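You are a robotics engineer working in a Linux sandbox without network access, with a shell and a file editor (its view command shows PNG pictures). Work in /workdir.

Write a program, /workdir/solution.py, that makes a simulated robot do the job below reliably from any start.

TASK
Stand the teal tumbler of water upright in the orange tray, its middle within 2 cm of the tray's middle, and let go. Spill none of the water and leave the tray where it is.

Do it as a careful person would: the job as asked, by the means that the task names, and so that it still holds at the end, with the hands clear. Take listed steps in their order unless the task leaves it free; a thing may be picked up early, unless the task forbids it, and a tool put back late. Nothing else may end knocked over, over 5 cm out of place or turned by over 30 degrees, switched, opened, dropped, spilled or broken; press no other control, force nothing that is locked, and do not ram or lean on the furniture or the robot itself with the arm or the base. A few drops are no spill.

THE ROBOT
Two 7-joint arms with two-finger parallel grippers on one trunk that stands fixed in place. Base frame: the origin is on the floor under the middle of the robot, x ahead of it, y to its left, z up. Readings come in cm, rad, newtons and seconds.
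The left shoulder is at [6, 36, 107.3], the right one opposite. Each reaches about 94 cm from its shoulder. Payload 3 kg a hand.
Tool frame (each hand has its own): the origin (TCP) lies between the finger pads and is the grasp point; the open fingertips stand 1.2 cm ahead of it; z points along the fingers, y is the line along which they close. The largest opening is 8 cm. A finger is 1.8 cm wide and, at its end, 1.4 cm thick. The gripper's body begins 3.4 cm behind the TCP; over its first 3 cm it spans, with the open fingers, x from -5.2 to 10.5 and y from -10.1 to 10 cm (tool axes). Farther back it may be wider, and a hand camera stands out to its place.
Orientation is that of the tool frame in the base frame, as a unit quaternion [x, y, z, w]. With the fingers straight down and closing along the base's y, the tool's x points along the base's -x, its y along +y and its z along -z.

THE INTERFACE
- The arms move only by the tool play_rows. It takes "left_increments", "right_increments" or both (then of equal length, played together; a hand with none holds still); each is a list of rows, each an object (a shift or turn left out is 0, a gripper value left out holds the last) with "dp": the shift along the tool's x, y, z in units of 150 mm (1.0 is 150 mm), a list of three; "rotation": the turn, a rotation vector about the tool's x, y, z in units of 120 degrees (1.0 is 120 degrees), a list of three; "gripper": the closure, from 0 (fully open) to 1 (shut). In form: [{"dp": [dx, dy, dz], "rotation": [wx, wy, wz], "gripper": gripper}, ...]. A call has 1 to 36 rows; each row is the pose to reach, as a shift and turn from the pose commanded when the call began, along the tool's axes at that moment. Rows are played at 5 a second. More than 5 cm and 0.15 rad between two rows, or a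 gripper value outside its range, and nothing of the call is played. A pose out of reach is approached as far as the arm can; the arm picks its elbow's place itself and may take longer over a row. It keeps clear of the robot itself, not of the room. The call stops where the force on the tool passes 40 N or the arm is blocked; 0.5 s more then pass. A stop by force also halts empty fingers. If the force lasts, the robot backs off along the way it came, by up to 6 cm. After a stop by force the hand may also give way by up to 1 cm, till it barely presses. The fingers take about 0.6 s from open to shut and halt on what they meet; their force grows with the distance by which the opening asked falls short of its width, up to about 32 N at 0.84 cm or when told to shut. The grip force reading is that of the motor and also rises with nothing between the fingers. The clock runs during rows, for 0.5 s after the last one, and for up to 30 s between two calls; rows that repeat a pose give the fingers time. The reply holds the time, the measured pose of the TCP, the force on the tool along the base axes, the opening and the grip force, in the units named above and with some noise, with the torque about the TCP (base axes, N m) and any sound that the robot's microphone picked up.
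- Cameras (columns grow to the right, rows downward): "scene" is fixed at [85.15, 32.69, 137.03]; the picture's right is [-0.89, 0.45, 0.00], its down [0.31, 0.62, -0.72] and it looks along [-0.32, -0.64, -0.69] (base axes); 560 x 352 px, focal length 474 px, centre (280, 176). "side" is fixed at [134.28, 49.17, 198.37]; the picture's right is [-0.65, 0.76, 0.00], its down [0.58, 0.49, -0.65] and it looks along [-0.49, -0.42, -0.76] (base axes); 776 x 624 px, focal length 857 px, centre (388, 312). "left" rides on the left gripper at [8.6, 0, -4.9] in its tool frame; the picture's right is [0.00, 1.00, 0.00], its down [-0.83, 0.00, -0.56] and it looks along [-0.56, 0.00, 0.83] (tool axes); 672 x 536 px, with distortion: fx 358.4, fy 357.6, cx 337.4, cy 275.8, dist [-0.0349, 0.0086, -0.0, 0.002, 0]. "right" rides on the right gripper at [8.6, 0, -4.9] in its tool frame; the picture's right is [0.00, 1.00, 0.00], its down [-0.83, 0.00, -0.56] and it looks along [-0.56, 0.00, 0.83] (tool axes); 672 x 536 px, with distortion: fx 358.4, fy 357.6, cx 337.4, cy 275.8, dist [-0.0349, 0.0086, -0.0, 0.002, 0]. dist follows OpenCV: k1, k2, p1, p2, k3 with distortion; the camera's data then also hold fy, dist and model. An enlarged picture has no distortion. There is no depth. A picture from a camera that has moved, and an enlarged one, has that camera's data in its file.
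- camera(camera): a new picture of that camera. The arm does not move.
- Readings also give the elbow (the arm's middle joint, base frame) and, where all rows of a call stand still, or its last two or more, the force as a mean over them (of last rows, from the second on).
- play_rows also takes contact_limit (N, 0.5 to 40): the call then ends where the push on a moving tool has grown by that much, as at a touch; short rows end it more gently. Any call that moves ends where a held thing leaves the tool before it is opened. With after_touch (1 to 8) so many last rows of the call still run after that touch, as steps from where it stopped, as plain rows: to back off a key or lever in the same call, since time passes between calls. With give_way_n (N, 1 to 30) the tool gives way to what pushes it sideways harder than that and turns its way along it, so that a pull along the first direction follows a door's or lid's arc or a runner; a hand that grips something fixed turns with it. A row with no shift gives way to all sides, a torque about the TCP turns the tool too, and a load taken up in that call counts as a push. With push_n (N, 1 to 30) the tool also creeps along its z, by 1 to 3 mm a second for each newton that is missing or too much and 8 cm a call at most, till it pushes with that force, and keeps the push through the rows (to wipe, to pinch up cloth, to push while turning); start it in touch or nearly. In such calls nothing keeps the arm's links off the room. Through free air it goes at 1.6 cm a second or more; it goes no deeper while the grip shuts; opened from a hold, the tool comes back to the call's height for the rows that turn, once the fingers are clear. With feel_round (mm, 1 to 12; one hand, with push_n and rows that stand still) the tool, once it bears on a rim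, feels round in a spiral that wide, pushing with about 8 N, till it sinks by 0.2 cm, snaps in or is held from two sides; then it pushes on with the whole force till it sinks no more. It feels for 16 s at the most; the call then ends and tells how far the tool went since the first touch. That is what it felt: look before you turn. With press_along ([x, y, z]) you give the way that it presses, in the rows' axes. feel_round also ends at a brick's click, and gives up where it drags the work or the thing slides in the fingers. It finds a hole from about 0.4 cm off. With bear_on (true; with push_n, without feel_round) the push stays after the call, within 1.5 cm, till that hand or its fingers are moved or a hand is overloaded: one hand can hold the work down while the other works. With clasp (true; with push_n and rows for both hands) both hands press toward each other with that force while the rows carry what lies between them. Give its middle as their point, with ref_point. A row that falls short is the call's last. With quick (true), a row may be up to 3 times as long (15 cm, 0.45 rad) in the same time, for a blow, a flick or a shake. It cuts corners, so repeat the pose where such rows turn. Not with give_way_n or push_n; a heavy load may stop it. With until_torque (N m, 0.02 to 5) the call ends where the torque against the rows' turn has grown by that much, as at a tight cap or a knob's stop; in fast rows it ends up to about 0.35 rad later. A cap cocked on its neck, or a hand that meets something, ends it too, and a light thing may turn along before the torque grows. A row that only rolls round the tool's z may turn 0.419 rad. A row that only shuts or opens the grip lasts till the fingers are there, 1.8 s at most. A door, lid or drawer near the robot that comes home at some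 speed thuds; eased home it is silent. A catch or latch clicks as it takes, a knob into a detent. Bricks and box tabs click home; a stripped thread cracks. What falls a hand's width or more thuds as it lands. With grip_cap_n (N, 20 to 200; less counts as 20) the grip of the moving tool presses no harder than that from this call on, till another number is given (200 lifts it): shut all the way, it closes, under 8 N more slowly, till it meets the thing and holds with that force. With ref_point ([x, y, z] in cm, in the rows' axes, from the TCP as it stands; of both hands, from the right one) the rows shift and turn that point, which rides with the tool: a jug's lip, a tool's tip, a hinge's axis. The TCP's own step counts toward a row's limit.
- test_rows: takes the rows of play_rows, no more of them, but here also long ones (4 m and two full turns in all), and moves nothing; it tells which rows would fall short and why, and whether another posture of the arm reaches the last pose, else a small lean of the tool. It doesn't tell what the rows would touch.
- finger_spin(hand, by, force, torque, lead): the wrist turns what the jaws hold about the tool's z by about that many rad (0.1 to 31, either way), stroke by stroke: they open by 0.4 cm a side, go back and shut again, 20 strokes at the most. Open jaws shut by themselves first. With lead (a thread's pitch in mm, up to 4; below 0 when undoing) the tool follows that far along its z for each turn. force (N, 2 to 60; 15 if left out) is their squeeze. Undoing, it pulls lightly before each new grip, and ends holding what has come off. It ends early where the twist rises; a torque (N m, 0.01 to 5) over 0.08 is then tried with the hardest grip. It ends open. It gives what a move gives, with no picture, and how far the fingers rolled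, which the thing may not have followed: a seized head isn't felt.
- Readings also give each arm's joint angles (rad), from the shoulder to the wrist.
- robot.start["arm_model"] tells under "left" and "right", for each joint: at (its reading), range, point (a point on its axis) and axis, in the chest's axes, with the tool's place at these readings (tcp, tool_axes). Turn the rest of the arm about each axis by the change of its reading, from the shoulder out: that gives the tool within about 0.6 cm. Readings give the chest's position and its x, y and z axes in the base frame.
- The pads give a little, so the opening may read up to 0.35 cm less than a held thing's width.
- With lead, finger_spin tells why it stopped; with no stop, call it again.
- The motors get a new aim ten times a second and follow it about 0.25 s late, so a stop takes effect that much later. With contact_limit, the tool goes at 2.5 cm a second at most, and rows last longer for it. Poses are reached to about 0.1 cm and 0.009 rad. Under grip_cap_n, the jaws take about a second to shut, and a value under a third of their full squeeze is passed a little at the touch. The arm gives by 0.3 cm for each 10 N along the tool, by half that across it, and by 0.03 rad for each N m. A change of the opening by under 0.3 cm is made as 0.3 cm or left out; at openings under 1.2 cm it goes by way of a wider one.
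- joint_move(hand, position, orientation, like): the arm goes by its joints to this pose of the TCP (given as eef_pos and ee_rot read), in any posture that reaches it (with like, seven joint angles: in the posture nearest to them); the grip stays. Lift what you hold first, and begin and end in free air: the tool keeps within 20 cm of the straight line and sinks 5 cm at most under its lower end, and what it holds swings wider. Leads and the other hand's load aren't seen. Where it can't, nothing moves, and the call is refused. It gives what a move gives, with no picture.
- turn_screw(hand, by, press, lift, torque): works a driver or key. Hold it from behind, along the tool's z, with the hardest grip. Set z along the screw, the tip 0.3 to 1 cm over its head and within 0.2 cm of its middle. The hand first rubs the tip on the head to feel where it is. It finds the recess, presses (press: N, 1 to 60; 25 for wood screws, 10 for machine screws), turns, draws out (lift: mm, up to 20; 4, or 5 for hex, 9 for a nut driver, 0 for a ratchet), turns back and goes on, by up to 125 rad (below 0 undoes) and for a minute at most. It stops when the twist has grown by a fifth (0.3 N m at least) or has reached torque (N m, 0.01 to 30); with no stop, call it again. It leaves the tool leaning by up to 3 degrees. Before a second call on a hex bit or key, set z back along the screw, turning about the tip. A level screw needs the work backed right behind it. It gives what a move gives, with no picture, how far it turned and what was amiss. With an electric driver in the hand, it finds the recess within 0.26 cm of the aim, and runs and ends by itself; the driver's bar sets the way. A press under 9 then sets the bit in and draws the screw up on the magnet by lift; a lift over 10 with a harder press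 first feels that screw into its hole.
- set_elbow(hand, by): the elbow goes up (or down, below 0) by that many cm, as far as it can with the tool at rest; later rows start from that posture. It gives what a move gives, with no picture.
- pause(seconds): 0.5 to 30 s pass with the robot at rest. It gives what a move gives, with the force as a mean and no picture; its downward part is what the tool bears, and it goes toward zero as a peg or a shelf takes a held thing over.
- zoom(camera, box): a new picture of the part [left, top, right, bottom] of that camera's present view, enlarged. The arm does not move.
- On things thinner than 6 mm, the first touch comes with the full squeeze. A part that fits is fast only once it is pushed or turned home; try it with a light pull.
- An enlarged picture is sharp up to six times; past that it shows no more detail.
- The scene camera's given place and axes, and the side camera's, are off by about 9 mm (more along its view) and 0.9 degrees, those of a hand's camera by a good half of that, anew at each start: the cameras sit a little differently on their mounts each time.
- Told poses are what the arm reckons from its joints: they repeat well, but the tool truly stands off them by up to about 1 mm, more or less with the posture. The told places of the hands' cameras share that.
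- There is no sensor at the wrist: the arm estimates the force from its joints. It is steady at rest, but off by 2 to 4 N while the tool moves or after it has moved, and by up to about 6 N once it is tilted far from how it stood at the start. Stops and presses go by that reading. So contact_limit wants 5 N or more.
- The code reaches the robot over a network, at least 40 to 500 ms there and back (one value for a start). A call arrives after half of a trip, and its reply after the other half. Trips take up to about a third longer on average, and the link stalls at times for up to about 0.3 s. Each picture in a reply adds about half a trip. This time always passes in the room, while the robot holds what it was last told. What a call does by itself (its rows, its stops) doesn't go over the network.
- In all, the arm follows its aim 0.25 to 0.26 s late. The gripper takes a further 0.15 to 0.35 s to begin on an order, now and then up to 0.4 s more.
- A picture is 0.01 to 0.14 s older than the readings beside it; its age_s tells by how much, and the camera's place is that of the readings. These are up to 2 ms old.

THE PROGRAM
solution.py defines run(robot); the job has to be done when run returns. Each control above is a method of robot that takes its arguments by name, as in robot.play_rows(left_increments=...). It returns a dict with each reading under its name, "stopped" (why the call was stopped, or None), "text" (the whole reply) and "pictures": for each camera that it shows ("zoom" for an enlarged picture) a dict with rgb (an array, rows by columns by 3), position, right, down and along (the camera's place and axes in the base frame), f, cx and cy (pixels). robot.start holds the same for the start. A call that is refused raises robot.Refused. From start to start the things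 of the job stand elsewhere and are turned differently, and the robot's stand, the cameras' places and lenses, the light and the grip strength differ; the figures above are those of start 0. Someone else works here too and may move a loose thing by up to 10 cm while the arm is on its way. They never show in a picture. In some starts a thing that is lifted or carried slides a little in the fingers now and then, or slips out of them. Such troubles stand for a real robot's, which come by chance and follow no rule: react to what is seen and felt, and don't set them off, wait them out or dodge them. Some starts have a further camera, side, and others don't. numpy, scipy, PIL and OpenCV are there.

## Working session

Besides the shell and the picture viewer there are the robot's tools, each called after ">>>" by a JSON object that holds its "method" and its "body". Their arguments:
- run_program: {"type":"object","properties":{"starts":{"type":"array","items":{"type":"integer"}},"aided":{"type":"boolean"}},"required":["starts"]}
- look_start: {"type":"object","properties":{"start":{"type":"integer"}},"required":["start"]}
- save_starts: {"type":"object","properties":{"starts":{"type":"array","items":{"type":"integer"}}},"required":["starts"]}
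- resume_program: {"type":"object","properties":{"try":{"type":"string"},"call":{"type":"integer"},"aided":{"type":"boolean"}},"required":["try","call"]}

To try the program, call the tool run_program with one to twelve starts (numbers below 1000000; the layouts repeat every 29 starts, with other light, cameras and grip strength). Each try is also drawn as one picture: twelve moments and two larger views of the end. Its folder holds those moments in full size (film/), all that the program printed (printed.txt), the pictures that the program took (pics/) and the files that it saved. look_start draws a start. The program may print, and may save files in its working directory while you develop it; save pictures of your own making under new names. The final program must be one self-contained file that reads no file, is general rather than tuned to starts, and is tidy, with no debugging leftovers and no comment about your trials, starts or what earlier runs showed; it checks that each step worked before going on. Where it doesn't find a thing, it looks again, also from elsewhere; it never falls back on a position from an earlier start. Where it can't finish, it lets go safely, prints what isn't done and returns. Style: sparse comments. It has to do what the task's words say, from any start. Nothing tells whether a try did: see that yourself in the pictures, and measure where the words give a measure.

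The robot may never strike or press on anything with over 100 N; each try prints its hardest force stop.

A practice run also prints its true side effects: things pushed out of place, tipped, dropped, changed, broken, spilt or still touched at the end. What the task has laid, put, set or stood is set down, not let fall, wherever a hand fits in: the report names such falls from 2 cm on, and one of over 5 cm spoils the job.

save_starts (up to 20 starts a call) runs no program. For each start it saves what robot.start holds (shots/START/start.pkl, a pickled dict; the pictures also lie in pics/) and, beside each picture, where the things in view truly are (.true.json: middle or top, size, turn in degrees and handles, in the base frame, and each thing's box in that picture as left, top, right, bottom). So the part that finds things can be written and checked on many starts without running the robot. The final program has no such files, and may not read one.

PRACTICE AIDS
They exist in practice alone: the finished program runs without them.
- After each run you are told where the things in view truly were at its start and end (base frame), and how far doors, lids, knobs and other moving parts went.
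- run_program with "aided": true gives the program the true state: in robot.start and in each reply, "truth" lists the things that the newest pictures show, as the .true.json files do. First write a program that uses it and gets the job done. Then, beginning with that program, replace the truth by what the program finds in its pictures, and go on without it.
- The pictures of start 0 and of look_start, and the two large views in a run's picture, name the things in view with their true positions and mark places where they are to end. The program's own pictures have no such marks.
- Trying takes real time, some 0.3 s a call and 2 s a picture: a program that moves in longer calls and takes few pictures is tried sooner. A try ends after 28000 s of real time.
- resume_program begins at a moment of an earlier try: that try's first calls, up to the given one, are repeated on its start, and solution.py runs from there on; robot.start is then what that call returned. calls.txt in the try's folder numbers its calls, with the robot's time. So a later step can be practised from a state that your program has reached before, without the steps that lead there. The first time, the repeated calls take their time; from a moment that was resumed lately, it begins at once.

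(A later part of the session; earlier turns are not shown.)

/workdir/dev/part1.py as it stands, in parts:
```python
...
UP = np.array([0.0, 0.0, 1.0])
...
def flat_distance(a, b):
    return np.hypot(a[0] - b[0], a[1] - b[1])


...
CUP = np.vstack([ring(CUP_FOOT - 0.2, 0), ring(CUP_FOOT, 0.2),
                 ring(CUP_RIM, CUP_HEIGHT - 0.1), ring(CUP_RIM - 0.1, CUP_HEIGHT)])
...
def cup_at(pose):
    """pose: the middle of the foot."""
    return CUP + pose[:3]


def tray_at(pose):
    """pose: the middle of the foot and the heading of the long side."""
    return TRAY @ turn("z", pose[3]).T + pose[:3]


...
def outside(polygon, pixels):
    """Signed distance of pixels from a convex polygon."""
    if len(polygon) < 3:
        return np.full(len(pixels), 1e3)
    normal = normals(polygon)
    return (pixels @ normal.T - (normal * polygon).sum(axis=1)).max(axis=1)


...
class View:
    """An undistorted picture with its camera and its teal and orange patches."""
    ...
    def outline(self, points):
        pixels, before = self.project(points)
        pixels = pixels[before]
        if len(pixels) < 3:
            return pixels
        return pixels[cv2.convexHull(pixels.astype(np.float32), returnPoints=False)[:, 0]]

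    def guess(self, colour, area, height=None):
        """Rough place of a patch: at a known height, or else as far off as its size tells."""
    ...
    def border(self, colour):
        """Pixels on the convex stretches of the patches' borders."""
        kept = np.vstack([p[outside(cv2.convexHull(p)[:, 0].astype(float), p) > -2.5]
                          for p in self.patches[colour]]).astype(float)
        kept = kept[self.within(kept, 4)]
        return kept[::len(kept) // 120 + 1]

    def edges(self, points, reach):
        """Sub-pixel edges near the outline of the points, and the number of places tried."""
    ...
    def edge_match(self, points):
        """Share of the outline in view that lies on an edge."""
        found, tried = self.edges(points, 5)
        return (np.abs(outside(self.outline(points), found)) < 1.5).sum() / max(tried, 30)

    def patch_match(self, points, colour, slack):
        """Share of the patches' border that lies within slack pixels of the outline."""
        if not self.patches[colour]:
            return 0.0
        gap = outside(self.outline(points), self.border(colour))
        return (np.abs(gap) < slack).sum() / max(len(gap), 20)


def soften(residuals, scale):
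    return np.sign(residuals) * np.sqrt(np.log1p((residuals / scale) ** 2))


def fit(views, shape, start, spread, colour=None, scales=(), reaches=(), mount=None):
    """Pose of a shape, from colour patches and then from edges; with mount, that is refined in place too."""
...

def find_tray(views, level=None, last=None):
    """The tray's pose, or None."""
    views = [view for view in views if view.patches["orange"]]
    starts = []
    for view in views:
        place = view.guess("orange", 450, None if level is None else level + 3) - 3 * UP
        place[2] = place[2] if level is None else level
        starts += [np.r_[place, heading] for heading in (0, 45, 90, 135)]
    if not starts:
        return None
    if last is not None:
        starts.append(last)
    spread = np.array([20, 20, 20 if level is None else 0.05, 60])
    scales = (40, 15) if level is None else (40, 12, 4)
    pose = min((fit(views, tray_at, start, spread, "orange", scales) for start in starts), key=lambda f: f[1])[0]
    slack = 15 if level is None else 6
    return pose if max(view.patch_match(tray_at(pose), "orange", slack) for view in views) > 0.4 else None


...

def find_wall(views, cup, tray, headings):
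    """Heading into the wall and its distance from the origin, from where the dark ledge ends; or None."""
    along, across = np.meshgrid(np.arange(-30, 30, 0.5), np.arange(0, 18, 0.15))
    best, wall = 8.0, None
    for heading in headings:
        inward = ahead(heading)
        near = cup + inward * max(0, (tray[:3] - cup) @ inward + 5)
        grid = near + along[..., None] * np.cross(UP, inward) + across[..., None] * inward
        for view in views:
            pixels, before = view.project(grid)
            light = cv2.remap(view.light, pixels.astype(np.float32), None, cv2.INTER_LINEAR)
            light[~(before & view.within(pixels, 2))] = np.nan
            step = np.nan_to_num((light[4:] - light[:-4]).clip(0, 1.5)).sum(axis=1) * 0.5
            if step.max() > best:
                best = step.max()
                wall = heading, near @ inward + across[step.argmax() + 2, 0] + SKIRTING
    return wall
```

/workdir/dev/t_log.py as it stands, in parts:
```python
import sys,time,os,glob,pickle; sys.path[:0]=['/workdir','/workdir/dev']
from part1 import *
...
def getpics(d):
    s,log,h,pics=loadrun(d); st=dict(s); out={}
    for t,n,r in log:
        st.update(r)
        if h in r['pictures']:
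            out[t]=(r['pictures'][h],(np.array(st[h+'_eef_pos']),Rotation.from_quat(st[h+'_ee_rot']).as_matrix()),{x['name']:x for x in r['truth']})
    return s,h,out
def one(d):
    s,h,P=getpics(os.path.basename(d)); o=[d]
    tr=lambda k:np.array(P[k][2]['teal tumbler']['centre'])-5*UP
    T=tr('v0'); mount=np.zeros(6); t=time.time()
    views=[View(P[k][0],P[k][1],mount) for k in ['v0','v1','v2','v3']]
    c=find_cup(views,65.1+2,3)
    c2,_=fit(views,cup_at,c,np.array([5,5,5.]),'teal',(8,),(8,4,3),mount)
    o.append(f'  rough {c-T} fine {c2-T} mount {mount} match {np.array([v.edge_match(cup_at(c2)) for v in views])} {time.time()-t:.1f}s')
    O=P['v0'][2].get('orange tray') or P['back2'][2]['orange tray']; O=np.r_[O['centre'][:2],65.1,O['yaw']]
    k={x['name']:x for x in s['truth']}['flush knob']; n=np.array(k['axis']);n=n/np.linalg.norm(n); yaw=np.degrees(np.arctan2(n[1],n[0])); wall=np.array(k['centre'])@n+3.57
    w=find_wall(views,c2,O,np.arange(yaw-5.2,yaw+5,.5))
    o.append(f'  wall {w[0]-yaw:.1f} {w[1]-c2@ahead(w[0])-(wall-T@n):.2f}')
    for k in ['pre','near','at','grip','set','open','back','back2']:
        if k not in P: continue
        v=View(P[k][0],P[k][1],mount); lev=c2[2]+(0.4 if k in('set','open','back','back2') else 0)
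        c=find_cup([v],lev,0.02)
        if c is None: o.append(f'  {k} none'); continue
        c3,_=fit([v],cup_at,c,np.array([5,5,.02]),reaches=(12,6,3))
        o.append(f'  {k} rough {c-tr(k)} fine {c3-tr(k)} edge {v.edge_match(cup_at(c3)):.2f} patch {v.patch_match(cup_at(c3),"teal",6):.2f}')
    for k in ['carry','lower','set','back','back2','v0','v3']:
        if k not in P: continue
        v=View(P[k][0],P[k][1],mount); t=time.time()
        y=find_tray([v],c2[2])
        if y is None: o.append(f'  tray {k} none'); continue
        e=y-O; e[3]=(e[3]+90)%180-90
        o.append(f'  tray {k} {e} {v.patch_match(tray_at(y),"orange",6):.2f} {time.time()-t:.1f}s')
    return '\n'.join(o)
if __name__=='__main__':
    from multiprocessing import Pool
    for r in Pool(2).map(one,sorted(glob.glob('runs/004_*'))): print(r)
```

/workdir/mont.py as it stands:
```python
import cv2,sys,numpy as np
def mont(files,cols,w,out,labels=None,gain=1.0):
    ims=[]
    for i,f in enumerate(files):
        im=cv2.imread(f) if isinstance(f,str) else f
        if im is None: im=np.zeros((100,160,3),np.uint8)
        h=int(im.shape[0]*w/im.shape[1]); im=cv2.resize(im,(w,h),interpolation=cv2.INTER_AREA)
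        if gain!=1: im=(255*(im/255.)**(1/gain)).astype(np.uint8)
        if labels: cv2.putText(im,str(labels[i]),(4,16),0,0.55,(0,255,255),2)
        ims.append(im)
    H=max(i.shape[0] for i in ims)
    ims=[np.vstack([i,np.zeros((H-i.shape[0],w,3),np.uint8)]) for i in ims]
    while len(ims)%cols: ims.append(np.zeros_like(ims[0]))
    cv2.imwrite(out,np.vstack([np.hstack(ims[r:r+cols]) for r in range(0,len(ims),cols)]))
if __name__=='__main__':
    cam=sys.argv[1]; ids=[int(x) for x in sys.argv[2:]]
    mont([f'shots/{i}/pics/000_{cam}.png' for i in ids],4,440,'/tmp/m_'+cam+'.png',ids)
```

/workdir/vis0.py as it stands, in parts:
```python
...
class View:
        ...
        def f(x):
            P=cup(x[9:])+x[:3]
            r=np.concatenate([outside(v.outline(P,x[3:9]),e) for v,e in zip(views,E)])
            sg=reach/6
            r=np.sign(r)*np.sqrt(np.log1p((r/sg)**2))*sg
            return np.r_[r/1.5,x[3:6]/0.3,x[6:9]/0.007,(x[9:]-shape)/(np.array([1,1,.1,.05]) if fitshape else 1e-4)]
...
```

View /tmp/a.png

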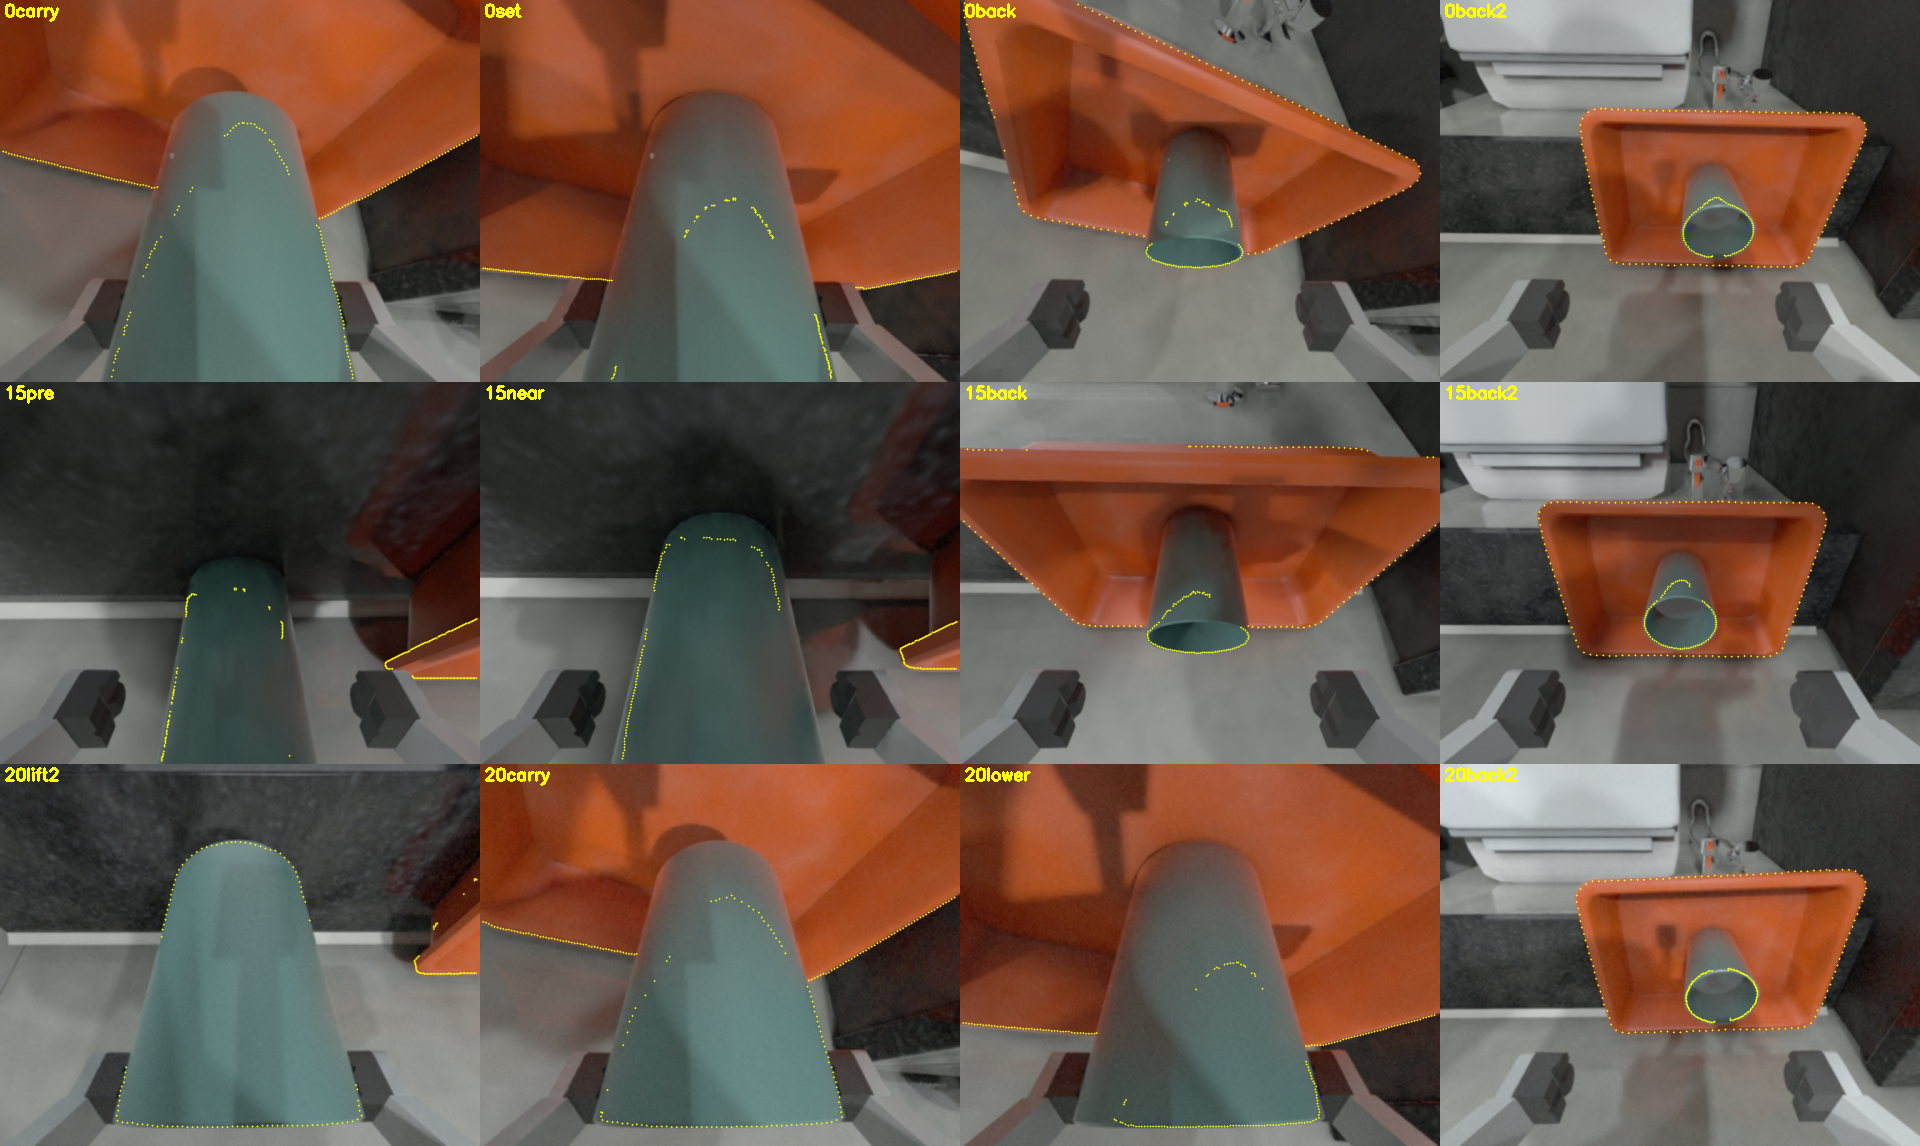

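```bash
cd /workdir && python - <<'EOF'
s=open('dev/part1.py').read()
s=s.replace('''    def patch_match(self, points, colour, slack):
        """Share of the patches' border that lies within slack pixels of the outline."""
        if not self.patches[colour]:
            return 0.0
        gap = outside(self.outline(points), self.border(colour))
        return (np.abs(gap) < slack).sum() / max(len(gap), 20)
''','''    def patch_match(self, points, colour, out, inward):
        """Share of the patches' border that lies at most so many pixels off the outline."""
        if not self.patches[colour]:
            return 0.0
        gap = outside(self.outline(points), self.border(colour))
        return ((gap < out) & (gap > -inward)).sum() / max(len(gap), 20)
''')
a=s.index('def find_tray'); b=s.index('def find_wall')
s=s[:a]+'''def find_tray(views, last=None):
    """The tray's pose, or None. With its last pose given, its level and rough heading are known."""
    views = [view for view in views if view.patches["orange"]]
    if not views:
        return None
    if last is None:
        starts = [np.r_[view.guess("orange", 450) - 3 * UP, heading] for view in views for heading in (0, 45, 90, 135)]
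        spread, scales = np.array([20, 20, 20, 60]), (40, 15)
    else:
        starts = [last] + [np.r_[view.guess("orange", 450, last[2] + 3)[:2], last[2:]] for view in views]
        spread, scales = np.array([10, 10, 0.03, 5]), (40, 12, 4)
    pose = min((fit(views, tray_at, start, spread, "orange", scales) for start in starts), key=lambda f: f[1])[0]
    slack = scales[-1] + 2
    return pose if max(view.patch_match(tray_at(pose), "orange", slack, slack) for view in views) > 0.6 else None


def find_cup(views, level, doubt):
    """The tumbler's rough place on a level known to within doubt, or None."""
    views = [view for view in views if view.patches["teal"]]
    if not views:
        return None
    starts = [np.r_[view.guess("teal", 70, level + 5.5)[:2], level] for view in views]
    spread = np.array([20, 20, doubt])
    place = min((fit(views, cup_at, start, spread, "teal", (30, 10)) for start in starts), key=lambda f: f[1])[0]
    return place if max(view.patch_match(cup_at(place), "teal", 12, np.inf) for view in views) > 0.7 else None


def trace_cup(view, shape, starts, spread):
    """The pose whose outline follows the picture's edges best and holds the teal patch, or None."""
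    poses = [fit([view], shape, start, spread, reaches=(12, 6, 3))[0] for start in starts]
    scores = [view.edge_match(shape(pose)) * view.patch_match(shape(pose), "teal", 5, np.inf) for pose in poses]
    trace_cup.score=max(scores)
    return poses[np.argmax(scores)] if max(scores) > 0.55 else None


def measure_cup(view, last):
    """The exact place of the tumbler, upright on the level of its last place, or None."""
    rough = find_cup([view], last[2], 0.02)
    if rough is None:
        return None
    # Orange reflections shrink the patch, which makes the tumbler seem farther off.
    nearer = (view.origin - rough) * [1, 1, 0] / flat_distance(view.origin, rough)
    return trace_cup(view, cup_at, [last] + [rough + k * nearer for k in range(8)], np.array([5, 5, 0.02]))


'''+s[b:]
open('dev/part1.py','w').write(s)
t=open('dev/t_log.py').read()
a=t.index("    for k in ['pre'"); b=t.index("    return '\\n'")
t=t[:a]+'''    for k in ['v0','v3','pre','near','at','grip','set','open','back','back2']:
        if k not in P: continue
        v=View(P[k][0],P[k][1],mount); lev=c2[2]+(0.4 if k in('set','open','back','back2') else 0)
        t=time.time(); c=measure_cup(v,np.r_[c2[:2]+[0,6],lev]); s1=trace_cup.score
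        c1=measure_cup(v,np.r_[tr(k)[:2]+.2,lev])
        o.append(f'  {k} blind {None if c is None else c-tr(k)} {s1:.2f} known {None if c1 is None else c1-tr(k)} {trace_cup.score:.2f} {time.time()-t:.1f}s')
    p0,R0=P['grip'][1]; off=(c2-p0)@R0
    for k in ['grip','lift2','carry','lower','set']:
        if k not in P: continue
        p,R=P[k][1]; v=View(P[k][0],P[k][1],mount)
        shape=lambda x:CUP@Rotation.from_rotvec(R[:,1]*x[3],degrees=True).as_matrix().T+x[:3]
        x=trace_cup(v,shape,[np.r_[p+R@off-d*UP,0] for d in (0,.6,1.2,1.8,2.4)],np.array([1,1,1,10.]))
        o.append(f'  held {k} {None if x is None else (x[:3]-tr(k),x[:3]-p-R@off,x[3].round(1))} {trace_cup.score:.2f}')
    for k in ['carry','lower','set','back','back2','v0','v3']:
        if k not in P: continue
        v=View(P[k][0],P[k][1],mount); es=[]
        for d in ([0,0],[0,9],[0,-9]):
            y=find_tray([v],np.r_[O[:2]+d,c2[2],O[3]+1])
            es.append(None if y is None else y-O)
        o.append(f'  tray {k} {es}'.replace('array',''))
'''+t[b:]
open('dev/t_log.py','w').write(t)
EOF
OMP_NUM_THREADS=1 python dev/t_log.py | sed 's/array//g; s/np.float64//g'
```

```text
runs/004_start0
  rough [-0.25 -0.29 -0.1 ] fine [ 0.05 -0.01  0.06] mount [ 0.25  0.26  0.19 -0.24 -0.35  0.72] match [0.87 0.88 0.89 0.98] 0.8s
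  wall -0.2 -0.10
  v0 blind [0.05 0.01 0.05] 0.89 known [0.05 0.01 0.05] 0.89 0.8s
  v3 blind [ 0.04 -0.02  0.07] 0.99 known [ 0.04 -0.02  0.07] 0.99 0.5s
  pre blind [ 0.17 -0.13  0.07] 0.72 known [ 0.17 -0.13  0.07] 0.72 0.5s
  near blind [ 0.1  -0.13  0.04] 0.83 known [ 0.1  -0.13  0.04] 0.83 0.6s
  at blind [ 0.05 -0.09  0.09] 0.92 known [ 0.05 -0.09  0.09] 0.92 0.4s
  grip blind [ 0.08 -0.05  0.09] 0.89 known [ 0.08 -0.05  0.09] 0.91 0.4s
  set blind None 0.50 known [ 0.04 -0.03  0.08] 0.76 0.5s
  open blind None 0.52 known [ 0.02 -0.03  0.08] 0.89 0.6s
  back blind [0.01 0.   0.03] 0.86 known [0.01 0.   0.03] 0.86 0.5s
  back2 blind [-0.12  0.06  0.05] 1.00 known [-0.12  0.06  0.05] 1.00 0.5s
  held grip (([ 0.09, -0.06,  0.14]), ([ 0.04, -0.05,  0.07]), (-0.3)) 0.93
  held lift2 (([-0.03, -0.04,  0.07]), ([ 0.06, -0.04,  0.04]), (0.2)) 0.94
  held carry (([ 0.28, -0.06, -0.27]), ([ 0.42, -0.13, -0.26]), (-1.5)) 0.70
  held lower (([ 0.01, -0.04,  0.1 ]), ([ 0.14, -0.09,  0.04]), (0.4)) 0.91
  held set (([-0.12,  0.04,  0.32]), ([ 0.04, -0.01,  0.22]), (1.0)) 0.77
  tray carry [([ 0.2 ,  0.1 ,  0.07, -0.29]), ([ 0.2 ,  0.1 ,  0.07, -0.28]), ([ 0.2 ,  0.1 ,  0.07, -0.28])]
  tray lower [([ 0.26,  0.5 ,  0.06, -0.59]), ([ 0.25,  0.5 ,  0.06, -0.58]), ([ 0.25,  0.5 ,  0.06, -0.58])]
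  tray set [([-0.02,  0.63,  0.06,  0.78]), ([-0.02,  0.63,  0.06,  0.8 ]), ([-0.02,  0.63,  0.06,  0.8 ])]
  tray back [([-0.07,  0.1 ,  0.08,  1.12]), ([-0.07,  0.1 ,  0.08,  1.12]), ([-0.07,  0.1 ,  0.08,  1.12])]
  tray back2 [([-0.07,  0.14,  0.05,  0.9 ]), ([-0.07,  0.14,  0.05,  0.9 ]), ([-0.07,  0.14,  0.05,  0.9 ])]
  tray v0 [([-0.34,  0.25,  0.06,  1.55]), ([-0.35,  0.25,  0.06,  1.56]), ([-0.34,  0.25,  0.06,  1.55])]
  tray v3 [([-0.22,  0.12,  0.06,  1.03]), ([-0.22,  0.12,  0.06,  1.03]), ([-0.22,  0.12,  0.06,  1.03])]
runs/004_start11
  rough [ 0.12  0.37 -0.29] fine [0.04 0.04 0.02] mount [-0.25  0.46  0.07 -0.2   0.27  0.51] match [0.98 0.96 1.   0.84] 0.6s
  wall -0.2 0.08
  v0 blind [0.04 0.06 0.01] 0.93 known [0.04 0.06 0.01] 0.93 0.8s
  v3 blind [0.03 0.05 0.02] 0.82 known [0.03 0.05 0.02] 0.83 0.7s
  pre blind [-0.03 -0.01  0.08] 0.70 known [-0.03 -0.01  0.08] 0.70 0.5s
  near blind [0.01 0.03 0.05] 0.90 known [0.01 0.03 0.05] 0.90 0.5s
  at blind [-0.14  0.02  0.03] 0.74 known [-0.14  0.02  0.03] 0.74 0.3s
  grip blind [-0.14  0.    0.03] 0.74 known [-0.14  0.    0.03] 0.74 0.5s
  set blind [-0.21  0.05 -0.06] 0.69 known [-0.21  0.05 -0.06] 0.69 0.5s
  open blind None 0.40 known [-0.18  0.02  0.03] 0.78 0.4s
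  back blind [-0.   -0.05  0.06] 0.95 known [-0.   -0.05  0.06] 0.95 0.5s
  back2 blind [ 0.08 -0.11  0.04] 0.91 known [ 0.08 -0.11  0.05] 0.94 0.5s
  held grip (([-0.06,  0.  ,  0.13]), ([-0.1 , -0.03,  0.11]), (-0.8)) 0.96
  held lift2 (([ 0.1 ,  0.06, -0.03]), ([-0.01, -0.04, -0.01]), (-1.7)) 0.80
  held carry (([ 0.12, -0.01, -0.07]), ([ 0.09, -0.08, -0.06]), (-2.4)) 0.74
  held lower (([-0.19, -0.03,  0.26]), ([-0.24, -0.07,  0.28]), (-0.4)) 0.75
  held set (([-0.23,  0.04,  0.27]), ([-0.26, -0.07,  0.26]), (-0.4)) 0.75
  tray carry [([ 0.01,  0.1 ,  0.1 , -0.39]), ([ 0.01,  0.1 ,  0.1 , -0.39]), ([ 0.01,  0.1 ,  0.1 , -0.39])]
  tray lower [([-0.04,  0.05,  0.05, -0.67]), ([-0.04,  0.05,  0.05, -0.67]), ([-0.04,  0.05,  0.05, -0.67])]
  tray set [([-0.11,  0.05,  0.06, -0.61]), ([-0.11,  0.06,  0.06, -0.62]), ([-0.11,  0.06,  0.06, -0.62])]
  tray back [([-0.09,  0.03,  0.08, -0.13]), ([-0.09,  0.03,  0.08, -0.13]), ([-0.09,  0.03,  0.08, -0.13])]
  tray back2 [([ 0.03, -0.01,  0.04,  0.18]), ([ 0.03, -0.01,  0.04,  0.18]), ([ 0.03, -0.01,  0.04,  0.18])]
  tray v0 [None, None, None]
  tray v3 [None, None, None]
runs/004_start12
  rough [-0.09 -0.56  0.37] fine [-0.08  0.    0.  ] mount [ 0.68  0.1   0.33 -0.87  0.19 -0.64] match [0.92 0.96 0.89 0.99] 0.6s
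  wall -0.2 -0.12
  v0 blind [-0.07 -0.01  0.  ] 0.91 known [-0.07 -0.01  0.  ] 0.91 0.9s
  v3 blind [-0.1   0.02  0.01] 0.99 known [-0.1   0.03  0.01] 0.99 0.5s
  pre blind [-0.03  0.05 -0.02] 0.68 known [-0.03  0.05 -0.02] 0.68 0.5s
  near blind [ 0.13  0.06 -0.01] 0.72 known [ 0.13  0.06 -0.01] 0.72 0.8s
  at blind [0.07 0.06 0.03] 0.90 known [0.07 0.06 0.03] 0.90 0.5s
  grip blind [0.07 0.03 0.02] 0.81 known [0.07 0.03 0.02] 0.81 0.5s
  set blind [0.01 0.07 0.02] 0.94 known [0.01 0.07 0.02] 0.94 0.5s
  open blind [-0.02  0.07  0.02] 0.91 known [-0.02  0.07  0.03] 0.91 0.6s
  back blind [-0.04  0.04 -0.01] 0.91 known [-0.04  0.04 -0.01] 0.91 0.7s
  back2 blind [-0.18 -0.09  0.  ] 1.00 known [-0.18 -0.09  0.  ] 1.00 0.8s
  held grip (([ 0.15,  0.03, -0.03]), ([ 0.23,  0.03, -0.03]), (-0.9)) 0.90
  held lift2 (([ 0.21,  0.05, -0.2 ]), ([ 0.38, -0.03, -0.2 ]), (-1.2)) 0.78
  held carry (([ 0.1 ,  0.14, -0.1 ]), ([ 0.23,  0.12, -0.05]), (-0.4)) 0.88
  held lower (([ 0.31,  0.18, -0.22]), ([ 0.38,  0.13, -0.22]), (-1.9)) 0.71
  held set (([0.04, 0.09, 0.03]), ([0.17, 0.12, 0.02]), (-0.5)) 0.94
  tray carry [([ 0.19,  0.43,  0.01, -2.83]), ([ 0.19,  0.43,  0.01, -2.83]), ([ 0.19,  0.43,  0.01, -2.83])]
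  tray lower [([-0.43,  0.21,  0.  , -3.12]), ([-0.43,  0.21,  0.  , -3.12]), ([-0.43,  0.21,  0.  , -3.12])]
  tray set [([-0.24,  0.04,  0.  , -5.08]), ([-0.24,  0.04,  0.  , -5.06]), ([-0.24,  0.04,  0.  , -5.06])]
  tray back [([-0.04,  0.12,  0.02, -0.36]), ([-0.04,  0.12,  0.02, -0.36]), ([-0.04,  0.12,  0.02, -0.36])]
  tray back2 [([-0.1 , -0.02, -0.01, -0.58]), ([-0.1 , -0.02, -0.01, -0.58]), ([-0.1 , -0.02, -0.01, -0.58])]
  tray v0 [([ 0.48,  0.37,  0.  , -2.07]), ([ 0.49,  0.38,  0.  , -2.08]), ([ 0.48,  0.37,  0.  , -2.06])]
  tray v3 [([ 0.07, -0.11,  0.  , -0.46]), ([ 0.07, -0.11,  0.  , -0.47]), ([ 0.07, -0.11,  0.  , -0.46])]
runs/004_start15
  rough [ 0.1  -0.26  0.25] fine [ 0.   -0.   -0.09] mount [ 0.23  0.28  1.17 -0.76  0.13 -0.18] match [0.89 0.95 0.86 0.98] 0.7s
  wall -1.2 -0.02
  v0 blind [ 0.01 -0.01 -0.09] 0.93 known [ 0.   -0.01 -0.09] 0.94 0.7s
  v3 blind [-0.02  0.01 -0.08] 0.98 known [-0.02  0.01 -0.08] 0.98 0.6s
  pre blind [ 0.2  -0.03 -0.11] 0.71 known [ 0.2  -0.03 -0.11] 0.71 0.6s
  near blind [ 0.12  0.07 -0.08] 0.84 known [ 0.12  0.07 -0.08] 0.85 0.4s
  at blind [ 0.14  0.09 -0.07] 0.89 known [ 0.14  0.09 -0.07] 0.89 0.5s
  grip blind [ 0.14  0.08 -0.07] 0.88 known [ 0.14  0.08 -0.07] 0.89 0.6s
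  set blind None 0.45 known [ 0.1   0.1  -0.08] 0.81 0.8s
  open blind None 0.39 known [ 0.11  0.09 -0.07] 0.94 0.7s
  back blind None 0.94 known None 0.94 0.1s
  back2 blind [-0.12 -0.08 -0.09] 1.00 known [-0.12 -0.08 -0.09] 1.00 0.8s
  held grip (([ 0.16,  0.08, -0.01]), ([0.16, 0.08, 0.08]), (-0.2)) 1.00
  held lift2 (([ 0.16,  0.14, -0.05]), ([0.17, 0.07, 0.05]), (-0.3)) 0.97
  held carry (([ 0.23,  0.07, -0.17]), ([ 0.25,  0.14, -0.06]), (-0.9)) 0.84
  held lower (([ 0.2 ,  0.08, -0.05]), ([0.16, 0.1 , 0.07]), (-0.5)) 0.98
  held set (([0.11, 0.1 , 0.02]), ([0.14, 0.1 , 0.07]), (-0.3)) 0.97
  tray carry [([-0.16,  0.16, -0.07, -0.26]), ([-0.16,  0.16, -0.07, -0.26]), ([-0.16,  0.16, -0.07, -0.26])]
  tray lower [([-0.29,  0.22, -0.14, -0.65]), ([-0.29,  0.22, -0.14, -0.64]), ([-0.29,  0.22, -0.14, -0.64])]
  tray set [([-0.35,  0.23, -0.14, -0.55]), ([-0.35,  0.23, -0.14, -0.55]), ([-0.35,  0.23, -0.14, -0.55])]
  tray back [([-0.04,  0.18, -0.08,  0.6 ]), ([-0.04,  0.18, -0.08,  0.6 ]), ([-0.04,  0.18, -0.08,  0.6 ])]
  tray back2 [([-0.1 ,  0.03, -0.1 ,  0.52]), ([-0.1 ,  0.03, -0.1 ,  0.52]), ([-0.1 ,  0.03, -0.1 ,  0.52])]
  tray v0 [([ 0.04,  0.14, -0.09,  1.39]), ([ 0.04,  0.14, -0.09,  1.39]), ([ 0.04,  0.14, -0.09,  1.39])]
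  tray v3 [([-0.01,  0.15, -0.09,  0.22]), ([-0.01,  0.15, -0.09,  0.22]), ([-0.01,  0.15, -0.09,  0.22])]
runs/004_start2
  rough [-0.43 -0.26  0.28] fine [-0.01 -0.02  0.14] mount [ 0.26  0.6   1.25 -0.69  0.24  0.11] match [0.93 0.96 0.91 0.98] 0.6s
  wall -0.7 -0.12
  v0 blind [ 0.   -0.02  0.15] 0.93 known [ 0.   -0.02  0.16] 0.93 0.6s
  v3 blind [-0.01 -0.01  0.14] 0.99 known [-0.01 -0.01  0.14] 0.99 0.7s
  pre blind [ 0.15 -0.1   0.13] 0.78 known [ 0.15 -0.1   0.13] 0.78 0.7s
  near blind [ 0.1  -0.02  0.14] 0.81 known [ 0.1  -0.02  0.14] 0.81 0.5s
  at blind [0.13 0.03 0.16] 0.80 known [0.13 0.03 0.16] 0.80 0.4s
  grip blind [ 0.12 -0.    0.16] 0.82 known [ 0.12 -0.    0.16] 0.83 0.5s
  set blind [0.12 0.06 0.16] 0.98 known [0.12 0.06 0.16] 0.99 0.7s
  open blind [ 0.9  -0.37  0.15] 0.76 known [0.11 0.03 0.17] 0.93 0.8s
  back blind [0.01 0.01 0.1 ] 0.90 known [0.01 0.01 0.1 ] 0.90 0.8s
  back2 blind [-0.02 -0.08  0.14] 1.00 known [-0.02 -0.08  0.14] 1.00 0.5s
  held grip (([0.12, 0.  , 0.27]), ([0.13, 0.02, 0.12]), (-0.1)) 0.99
  held lift2 (([0.02, 0.03, 0.35]), ([0.06, 0.06, 0.18]), (1.0)) 0.78
  held carry (([0.11, 0.06, 0.25]), ([0.14, 0.06, 0.08]), (0.5)) 0.78
  held lower (([0.15, 0.01, 0.18]), ([0.15, 0.01, 0.08]), (-0.3)) 1.00
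  held set (([0.09, 0.06, 0.24]), ([0.15, 0.02, 0.1 ]), (0.1)) 0.96
  tray carry [([-0.05,  0.05,  0.17, -0.08]), ([-0.05,  0.05,  0.17, -0.08]), ([-0.05,  0.05,  0.17, -0.08])]
  tray lower [([-0.25,  0.08,  0.1 , -0.54]), ([-0.25,  0.08,  0.1 , -0.54]), ([-0.25,  0.08,  0.1 , -0.54])]
  tray set [([-0.38,  0.03,  0.08, -0.31]), ([-0.38,  0.03,  0.08, -0.31]), ([-0.38,  0.03,  0.08, -0.31])]
  tray back [([0.09, 0.11, 0.16, 1.01]), ([0.09, 0.11, 0.16, 1.01]), ([0.09, 0.11, 0.16, 1.01])]
  tray back2 [([ 0.11, -0.07,  0.13,  0.71]), ([ 0.11, -0.07,  0.13,  0.71]), ([ 0.11, -0.07,  0.13,  0.71])]
  tray v0 [([-0.07, -0.08,  0.15,  2.21]), ([-0.07, -0.08,  0.14,  2.21]), None]
  tray v3 [([ 0.02, -0.08,  0.14, -0.37]), ([ 0.02, -0.08,  0.14, -0.37]), ([ 0.02, -0.08,  0.14, -0.37])]
runs/004_start20
  rough [-0.22 -0.14  0.07] fine [-0.06 -0.04 -0.02] mount [ 0.07  0.14  0.23 -0.12 -0.26 -0.44] match [0.94 0.89 0.97 0.86] 0.6s
  wall -0.7 -0.08
  v0 blind [-0.07 -0.04 -0.03] 0.96 known [-0.07 -0.04 -0.03] 0.96 0.5s
  v3 blind [-0.06 -0.03 -0.01] 0.86 known [-0.07 -0.03 -0.01] 0.88 0.6s
  pre blind [ 0.1  -0.19 -0.01] 0.88 known [ 0.1  -0.19 -0.01] 0.88 0.5s
  near blind [ 0.05 -0.11  0.  ] 0.88 known [ 0.05 -0.11  0.01] 0.89 0.4s
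  at blind [-0.04  0.01 -0.01] 0.80 known [-0.04  0.01 -0.01] 0.80 0.4s
  grip blind [-0.02  0.02 -0.01] 0.79 known [-0.02  0.02 -0.01] 0.79 0.5s
  set blind None 0.79 known None 0.79 0.0s
  open blind None 0.79 known None 0.79 0.0s
  back blind [ 0.15 -0.08 -0.01] 0.83 known [ 0.15 -0.08 -0.01] 0.83 0.8s
  back2 blind [ 0.06 -0.07  0.01] 0.94 known [ 0.07 -0.07  0.01] 0.94 0.9s
  held grip (([-0.04,  0.04,  0.31]), ([0.02, 0.08, 0.33]), (-0.3)) 0.96
  held lift2 (([-0.  ,  0.11,  0.37]), ([ 0.03,  0.07, -0.81]), (-0.1)) 0.82
  held carry (([-0.29,  0.05,  1.21]), ([-0.17,  0.13,  0.09]), (0.7)) 0.75
  held lower (([-0.17,  0.08,  1.31]), ([-0.16,  0.07,  0.17]), (-0.2)) 0.86
  held set (([-0.18,  0.08,  1.38]), ([-0.16,  0.08,  0.24]), (-0.2)) 0.85
  tray carry [([ 0.72,  0.08, -0.  , -1.62]), ([ 0.72,  0.08, -0.  , -1.62]), ([ 0.72,  0.08, -0.  , -1.62])]
  tray lower [([ 1.2 ,  0.81, -0.02, -1.  ]), ([ 1.2 ,  0.81, -0.02, -0.99]), ([ 1.2 ,  0.81, -0.02, -0.99])]
  tray set [([ 1.25,  0.7 , -0.02, -1.3 ]), ([ 1.24,  0.7 , -0.02, -1.29]), ([ 1.24,  0.7 , -0.02, -1.29])]
  tray back [([-0.11, -0.04,  0.04,  0.36]), ([-0.11, -0.04,  0.04,  0.36]), ([-0.11, -0.04,  0.04,  0.36])]
  tray back2 [([-0.01,  0.09,  0.01,  0.17]), ([-0.01,  0.09,  0.01,  0.17]), ([-0.01,  0.09,  0.01,  0.17])]
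  tray v0 [([ 0.05,  0.09, -0.02,  0.66]), ([ 0.05,  0.09, -0.02,  0.66]), ([ 0.05,  0.09, -0.02,  0.66])]
  tray v3 [([ 0.25, -0.04, -0.02,  0.46]), ([ 0.25, -0.04, -0.02,  0.46]), ([ 0.25, -0.04, -0.02,  0.46])]
runs/004_start25
  rough [ 0.24  0.14 -0.02] fine [-0.02 -0.02 -0.03] mount [-0.25  0.11  0.07 -0.51 -0.18  0.37] match [0.86 0.93 0.84 0.93] 0.7s
  wall 0.3 -0.02
  v0 blind [-0.03 -0.02 -0.05] 0.83 known [-0.03 -0.02 -0.05] 0.83 0.6s
  v3 blind [-0.05 -0.05 -0.01] 0.97 known [-0.05 -0.04 -0.01] 0.97 0.4s
  pre blind [ 0.14  0.01 -0.03] 0.85 known [ 0.14  0.01 -0.03] 0.85 0.9s
  near blind [ 0.07 -0.   -0.02] 0.84 known [ 0.07 -0.   -0.02] 0.84 0.8s
  at blind [ 0.07 -0.02 -0.01] 0.86 known [ 0.07 -0.02 -0.01] 0.86 0.6s
  grip blind [ 0.06 -0.01 -0.01] 0.83 known [ 0.06 -0.01 -0.01] 0.83 0.6s
  set blind None 0.83 known None 0.83 0.0s
  open blind None 0.83 known None 0.83 0.0s
  back blind None 0.83 known None 0.83 0.0s
  back2 blind [-3.18  3.96  0.37] 0.75 known [-3.18  3.96  0.37] 0.75 0.6s
  held grip (([ 0.12, -0.  ,  0.01]), ([0.14, 0.02, 0.04]), (-0.6)) 0.96
  held lift2 None 0.26
  held carry None 0.00
  held lower None 0.00
  held set None 0.00
  tray carry [([-0.05, -0.07, -0.01,  0.53]), ([-0.05, -0.07, -0.01,  0.53]), ([-0.05, -0.07, -0.01,  0.53])]
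  tray lower [([-0.2 , -0.21, -0.05,  1.21]), ([-0.2 , -0.21, -0.05,  1.21]), ([-0.2 , -0.21, -0.05,  1.21])]
  tray set [([-0.38, -0.13, -0.07,  0.98]), ([-0.38, -0.13, -0.07,  0.98]), ([-0.38, -0.13, -0.07,  0.98])]
  tray back [([ 0.01,  0.04, -0.02,  0.87]), ([ 0.01,  0.04, -0.02,  0.87]), ([ 0.01,  0.04, -0.02,  0.87])]
  tray back2 [([-0.02,  0.04, -0.04,  1.15]), ([-0.02,  0.04, -0.04,  1.14]), ([-0.02,  0.04, -0.04,  1.14])]
  tray v0 [None, None, None]
  tray v3 [None, None, None]
runs/004_start9
  rough [ 0.27 -0.21 -0.1 ] fine [0.  0.  0.1] mount [ 0.16  0.17 -0.33 -0.15 -0.11 -0.13] match [0.9  0.96 0.97 0.84] 0.9s
  wall -0.2 0.06
  v0 blind [ 0.03 -0.01  0.11] 0.94 known [ 0.03 -0.01  0.11] 0.94 0.5s
  v3 blind [0.05 0.04 0.1 ] 0.86 known [0.05 0.04 0.1 ] 0.86 0.7s
  pre blind None 0.52 known None 0.52 0.4s
  near blind [ 0.03 -0.02  0.13] 0.92 known [ 0.03 -0.02  0.13] 0.92 0.4s
  at blind [-0.1  -0.01  0.12] 0.71 known [-0.1  -0.01  0.12] 0.73 0.4s
  grip blind [-0.09 -0.03  0.11] 0.73 known [-0.09 -0.03  0.11] 0.73 0.5s
  set blind [-0.08  0.04  0.11] 0.77 known [-0.08  0.04  0.11] 0.77 0.5s
  open blind [-0.06  0.03  0.12] 0.75 known [-0.05  0.03  0.12] 0.75 0.4s
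  back blind [-0.04 -0.02  0.1 ] 0.88 known [-0.04 -0.02  0.1 ] 0.88 0.4s
  back2 blind [ 0.12 -0.07  0.13] 0.82 known [ 0.12 -0.07  0.13] 0.82 0.5s
  held grip (([-0.07, -0.02,  0.29]), ([-0.07, -0.03,  0.19]), (-0.5)) 0.90
  held lift2 (([ 0.18, -0.03,  0.04]), ([ 0.16, -0.08, -0.06]), (-1.8)) 0.82
  held carry (([-0.08,  0.03,  0.25]), ([-0.06, -0.02,  0.21]), (-0.3)) 0.91
  held lower (([ 0.14, -0.04,  0.02]), ([ 0.16, -0.1 , -0.06]), (-1.6)) 0.79
  held set (([-0.04,  0.04,  0.26]), ([-0.06, -0.01,  0.16]), (-0.6)) 0.91
  tray carry [([-0.06,  0.18,  0.18, -0.13]), ([-0.06,  0.18,  0.18, -0.13]), ([-0.06,  0.18,  0.18, -0.13])]
  tray lower [([-0.07,  0.17,  0.15, -0.32]), ([-0.07,  0.17,  0.15, -0.32]), ([-0.07,  0.17,  0.15, -0.32])]
  tray set [([-0.09,  0.18,  0.14, -0.31]), ([-0.09,  0.18,  0.14, -0.31]), ([-0.09,  0.18,  0.14, -0.31])]
  tray back [([-0.09,  0.11,  0.15,  0.7 ]), ([-0.09,  0.11,  0.15,  0.7 ]), ([-0.09,  0.11,  0.15,  0.7 ])]
  tray back2 [([0.04, 0.12, 0.12, 0.6 ]), ([0.04, 0.12, 0.12, 0.6 ]), ([0.04, 0.12, 0.12, 0.6 ])]
  tray v0 [None, None, None]
  tray v3 [None, None, None]
```

```bash
cd /workdir && cat > /tmp/s.py <<'EOF'
import sys; sys.path[:0]=['/workdir','/workdir/dev']
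from t_log import *
from mont import mont
Z=np.array([0,0.12,0.35,1,3,6,9,9.85,10]); r0=np.interp(Z,[0,.2,9.9,10],[2.92,3.12,3.68,3.58])
A=np.linspace(0,2*np.pi,72,endpoint=False)
runs=[]
for d in sorted(glob.glob('runs/004_*')):
    s,h,P=getpics(os.path.basename(d)); mount=np.zeros(6)
    tr=lambda k:np.array(P[k][2]['teal tumbler']['centre'])-5*UP
    views=[View(P[k][0],P[k][1],mount) for k in ['v0','v1','v2','v3']]
    c2,_=fit(views,cup_at,tr('v0'),np.array([5,5,5.]),'teal',(8,),(8,4,3),mount)
    views+=[View(P[k][0],P[k][1],mount) for k in ['v6','pre','near','at']]
    runs.append([views,mount,c2,P['v0'][2]['teal tumbler']['yaw'],tr('v0')])
def model(r,e,yaw):
    k=1+e[0]*np.cos(2*(A-np.radians(yaw)))+e[1]*np.sin(2*(A-np.radians(yaw)))
    return np.vstack([np.c_[q*k*np.cos(A),q*k*np.sin(A),0*A+z] for q,z in zip(r,Z)])
r=r0.copy(); e=np.zeros(2)
for it in range(5):
    D=[]
    for run in runs:
        views,mount,c,yaw,T=run
        M=model(r,e,yaw)
        run[2],_=fit(views,lambda p:M+p,np.r_[c[:2],T[2]],np.array([5,5,.03]),reaches=(6,4),mount=mount)
        D+=[(v,run[2],yaw,v.edges(M+run[2],5)[0]) for v in views]
    f=lambda x:np.r_[np.concatenate([soften(outside(v.outline(model(x[:9],x[9:],y)+c),E),1.) for v,c,y,E in D]),(x[:9]-r0)/0.1]
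    x=least_squares(f,np.r_[r,e],max_nfev=8).x; r,e=x[:9],x[9:]
    print(r,e*100,np.median(np.abs(f(x))))
print(r0)
print(np.array([run[2]-run[4] for run in runs]).T)
ims=[]
for v,c,y,E in [D[i] for i in (5,7,61,63,45,47,29,31)]:
    im=cv2.resize((255*(v.rgb[...,::-1]/255).clip(0)**.5).astype(np.uint8),None,fx=2,fy=2)
    cv2.polylines(im,[(v.outline(model(r,e,y)+c)*2+.5).clip(-1e4,1e4).round().astype(np.int32)],True,(255,0,255),1)
    for q in E: cv2.circle(im,tuple((q*2+.5).round().astype(int)),2,(0,255,255),-1)
    ims.append(im[150:,300:1050])
mont(ims,4,480,'/tmp/a.png')
EOF
python /tmp/s.py
```

```text
[2.92 3.04 3.13 3.17 3.28 3.45 3.63 3.68 3.58] [0.05 0.01] 0.4762503564535552
[2.95 3.02 3.12 3.16 3.28 3.45 3.63 3.68 3.58] [0.09 0.02] 0.46409377162246773
[2.95 3.02 3.12 3.16 3.28 3.45 3.63 3.68 3.58] [0.12 0.02] 0.45839639493175316
[2.95 3.01 3.12 3.16 3.28 3.45 3.63 3.67 3.58] [0.13 0.02] 0.45835343991579125
[2.95 3.01 3.12 3.16 3.28 3.45 3.62 3.67 3.58] [0.14 0.01] 0.4571588836021811
[2.92 3.04 3.13 3.17 3.28 3.45 3.63 3.68 3.58]
[[ 0.04  0.02 -0.06  0.01  0.04 -0.07 -0.04 -0.01]
 [-0.04  0.02  0.01  0.05  0.01 -0.02 -0.05  0.  ]
 [ 0.02  0.02  0.   -0.01  0.06  0.02  0.03  0.05]]
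```

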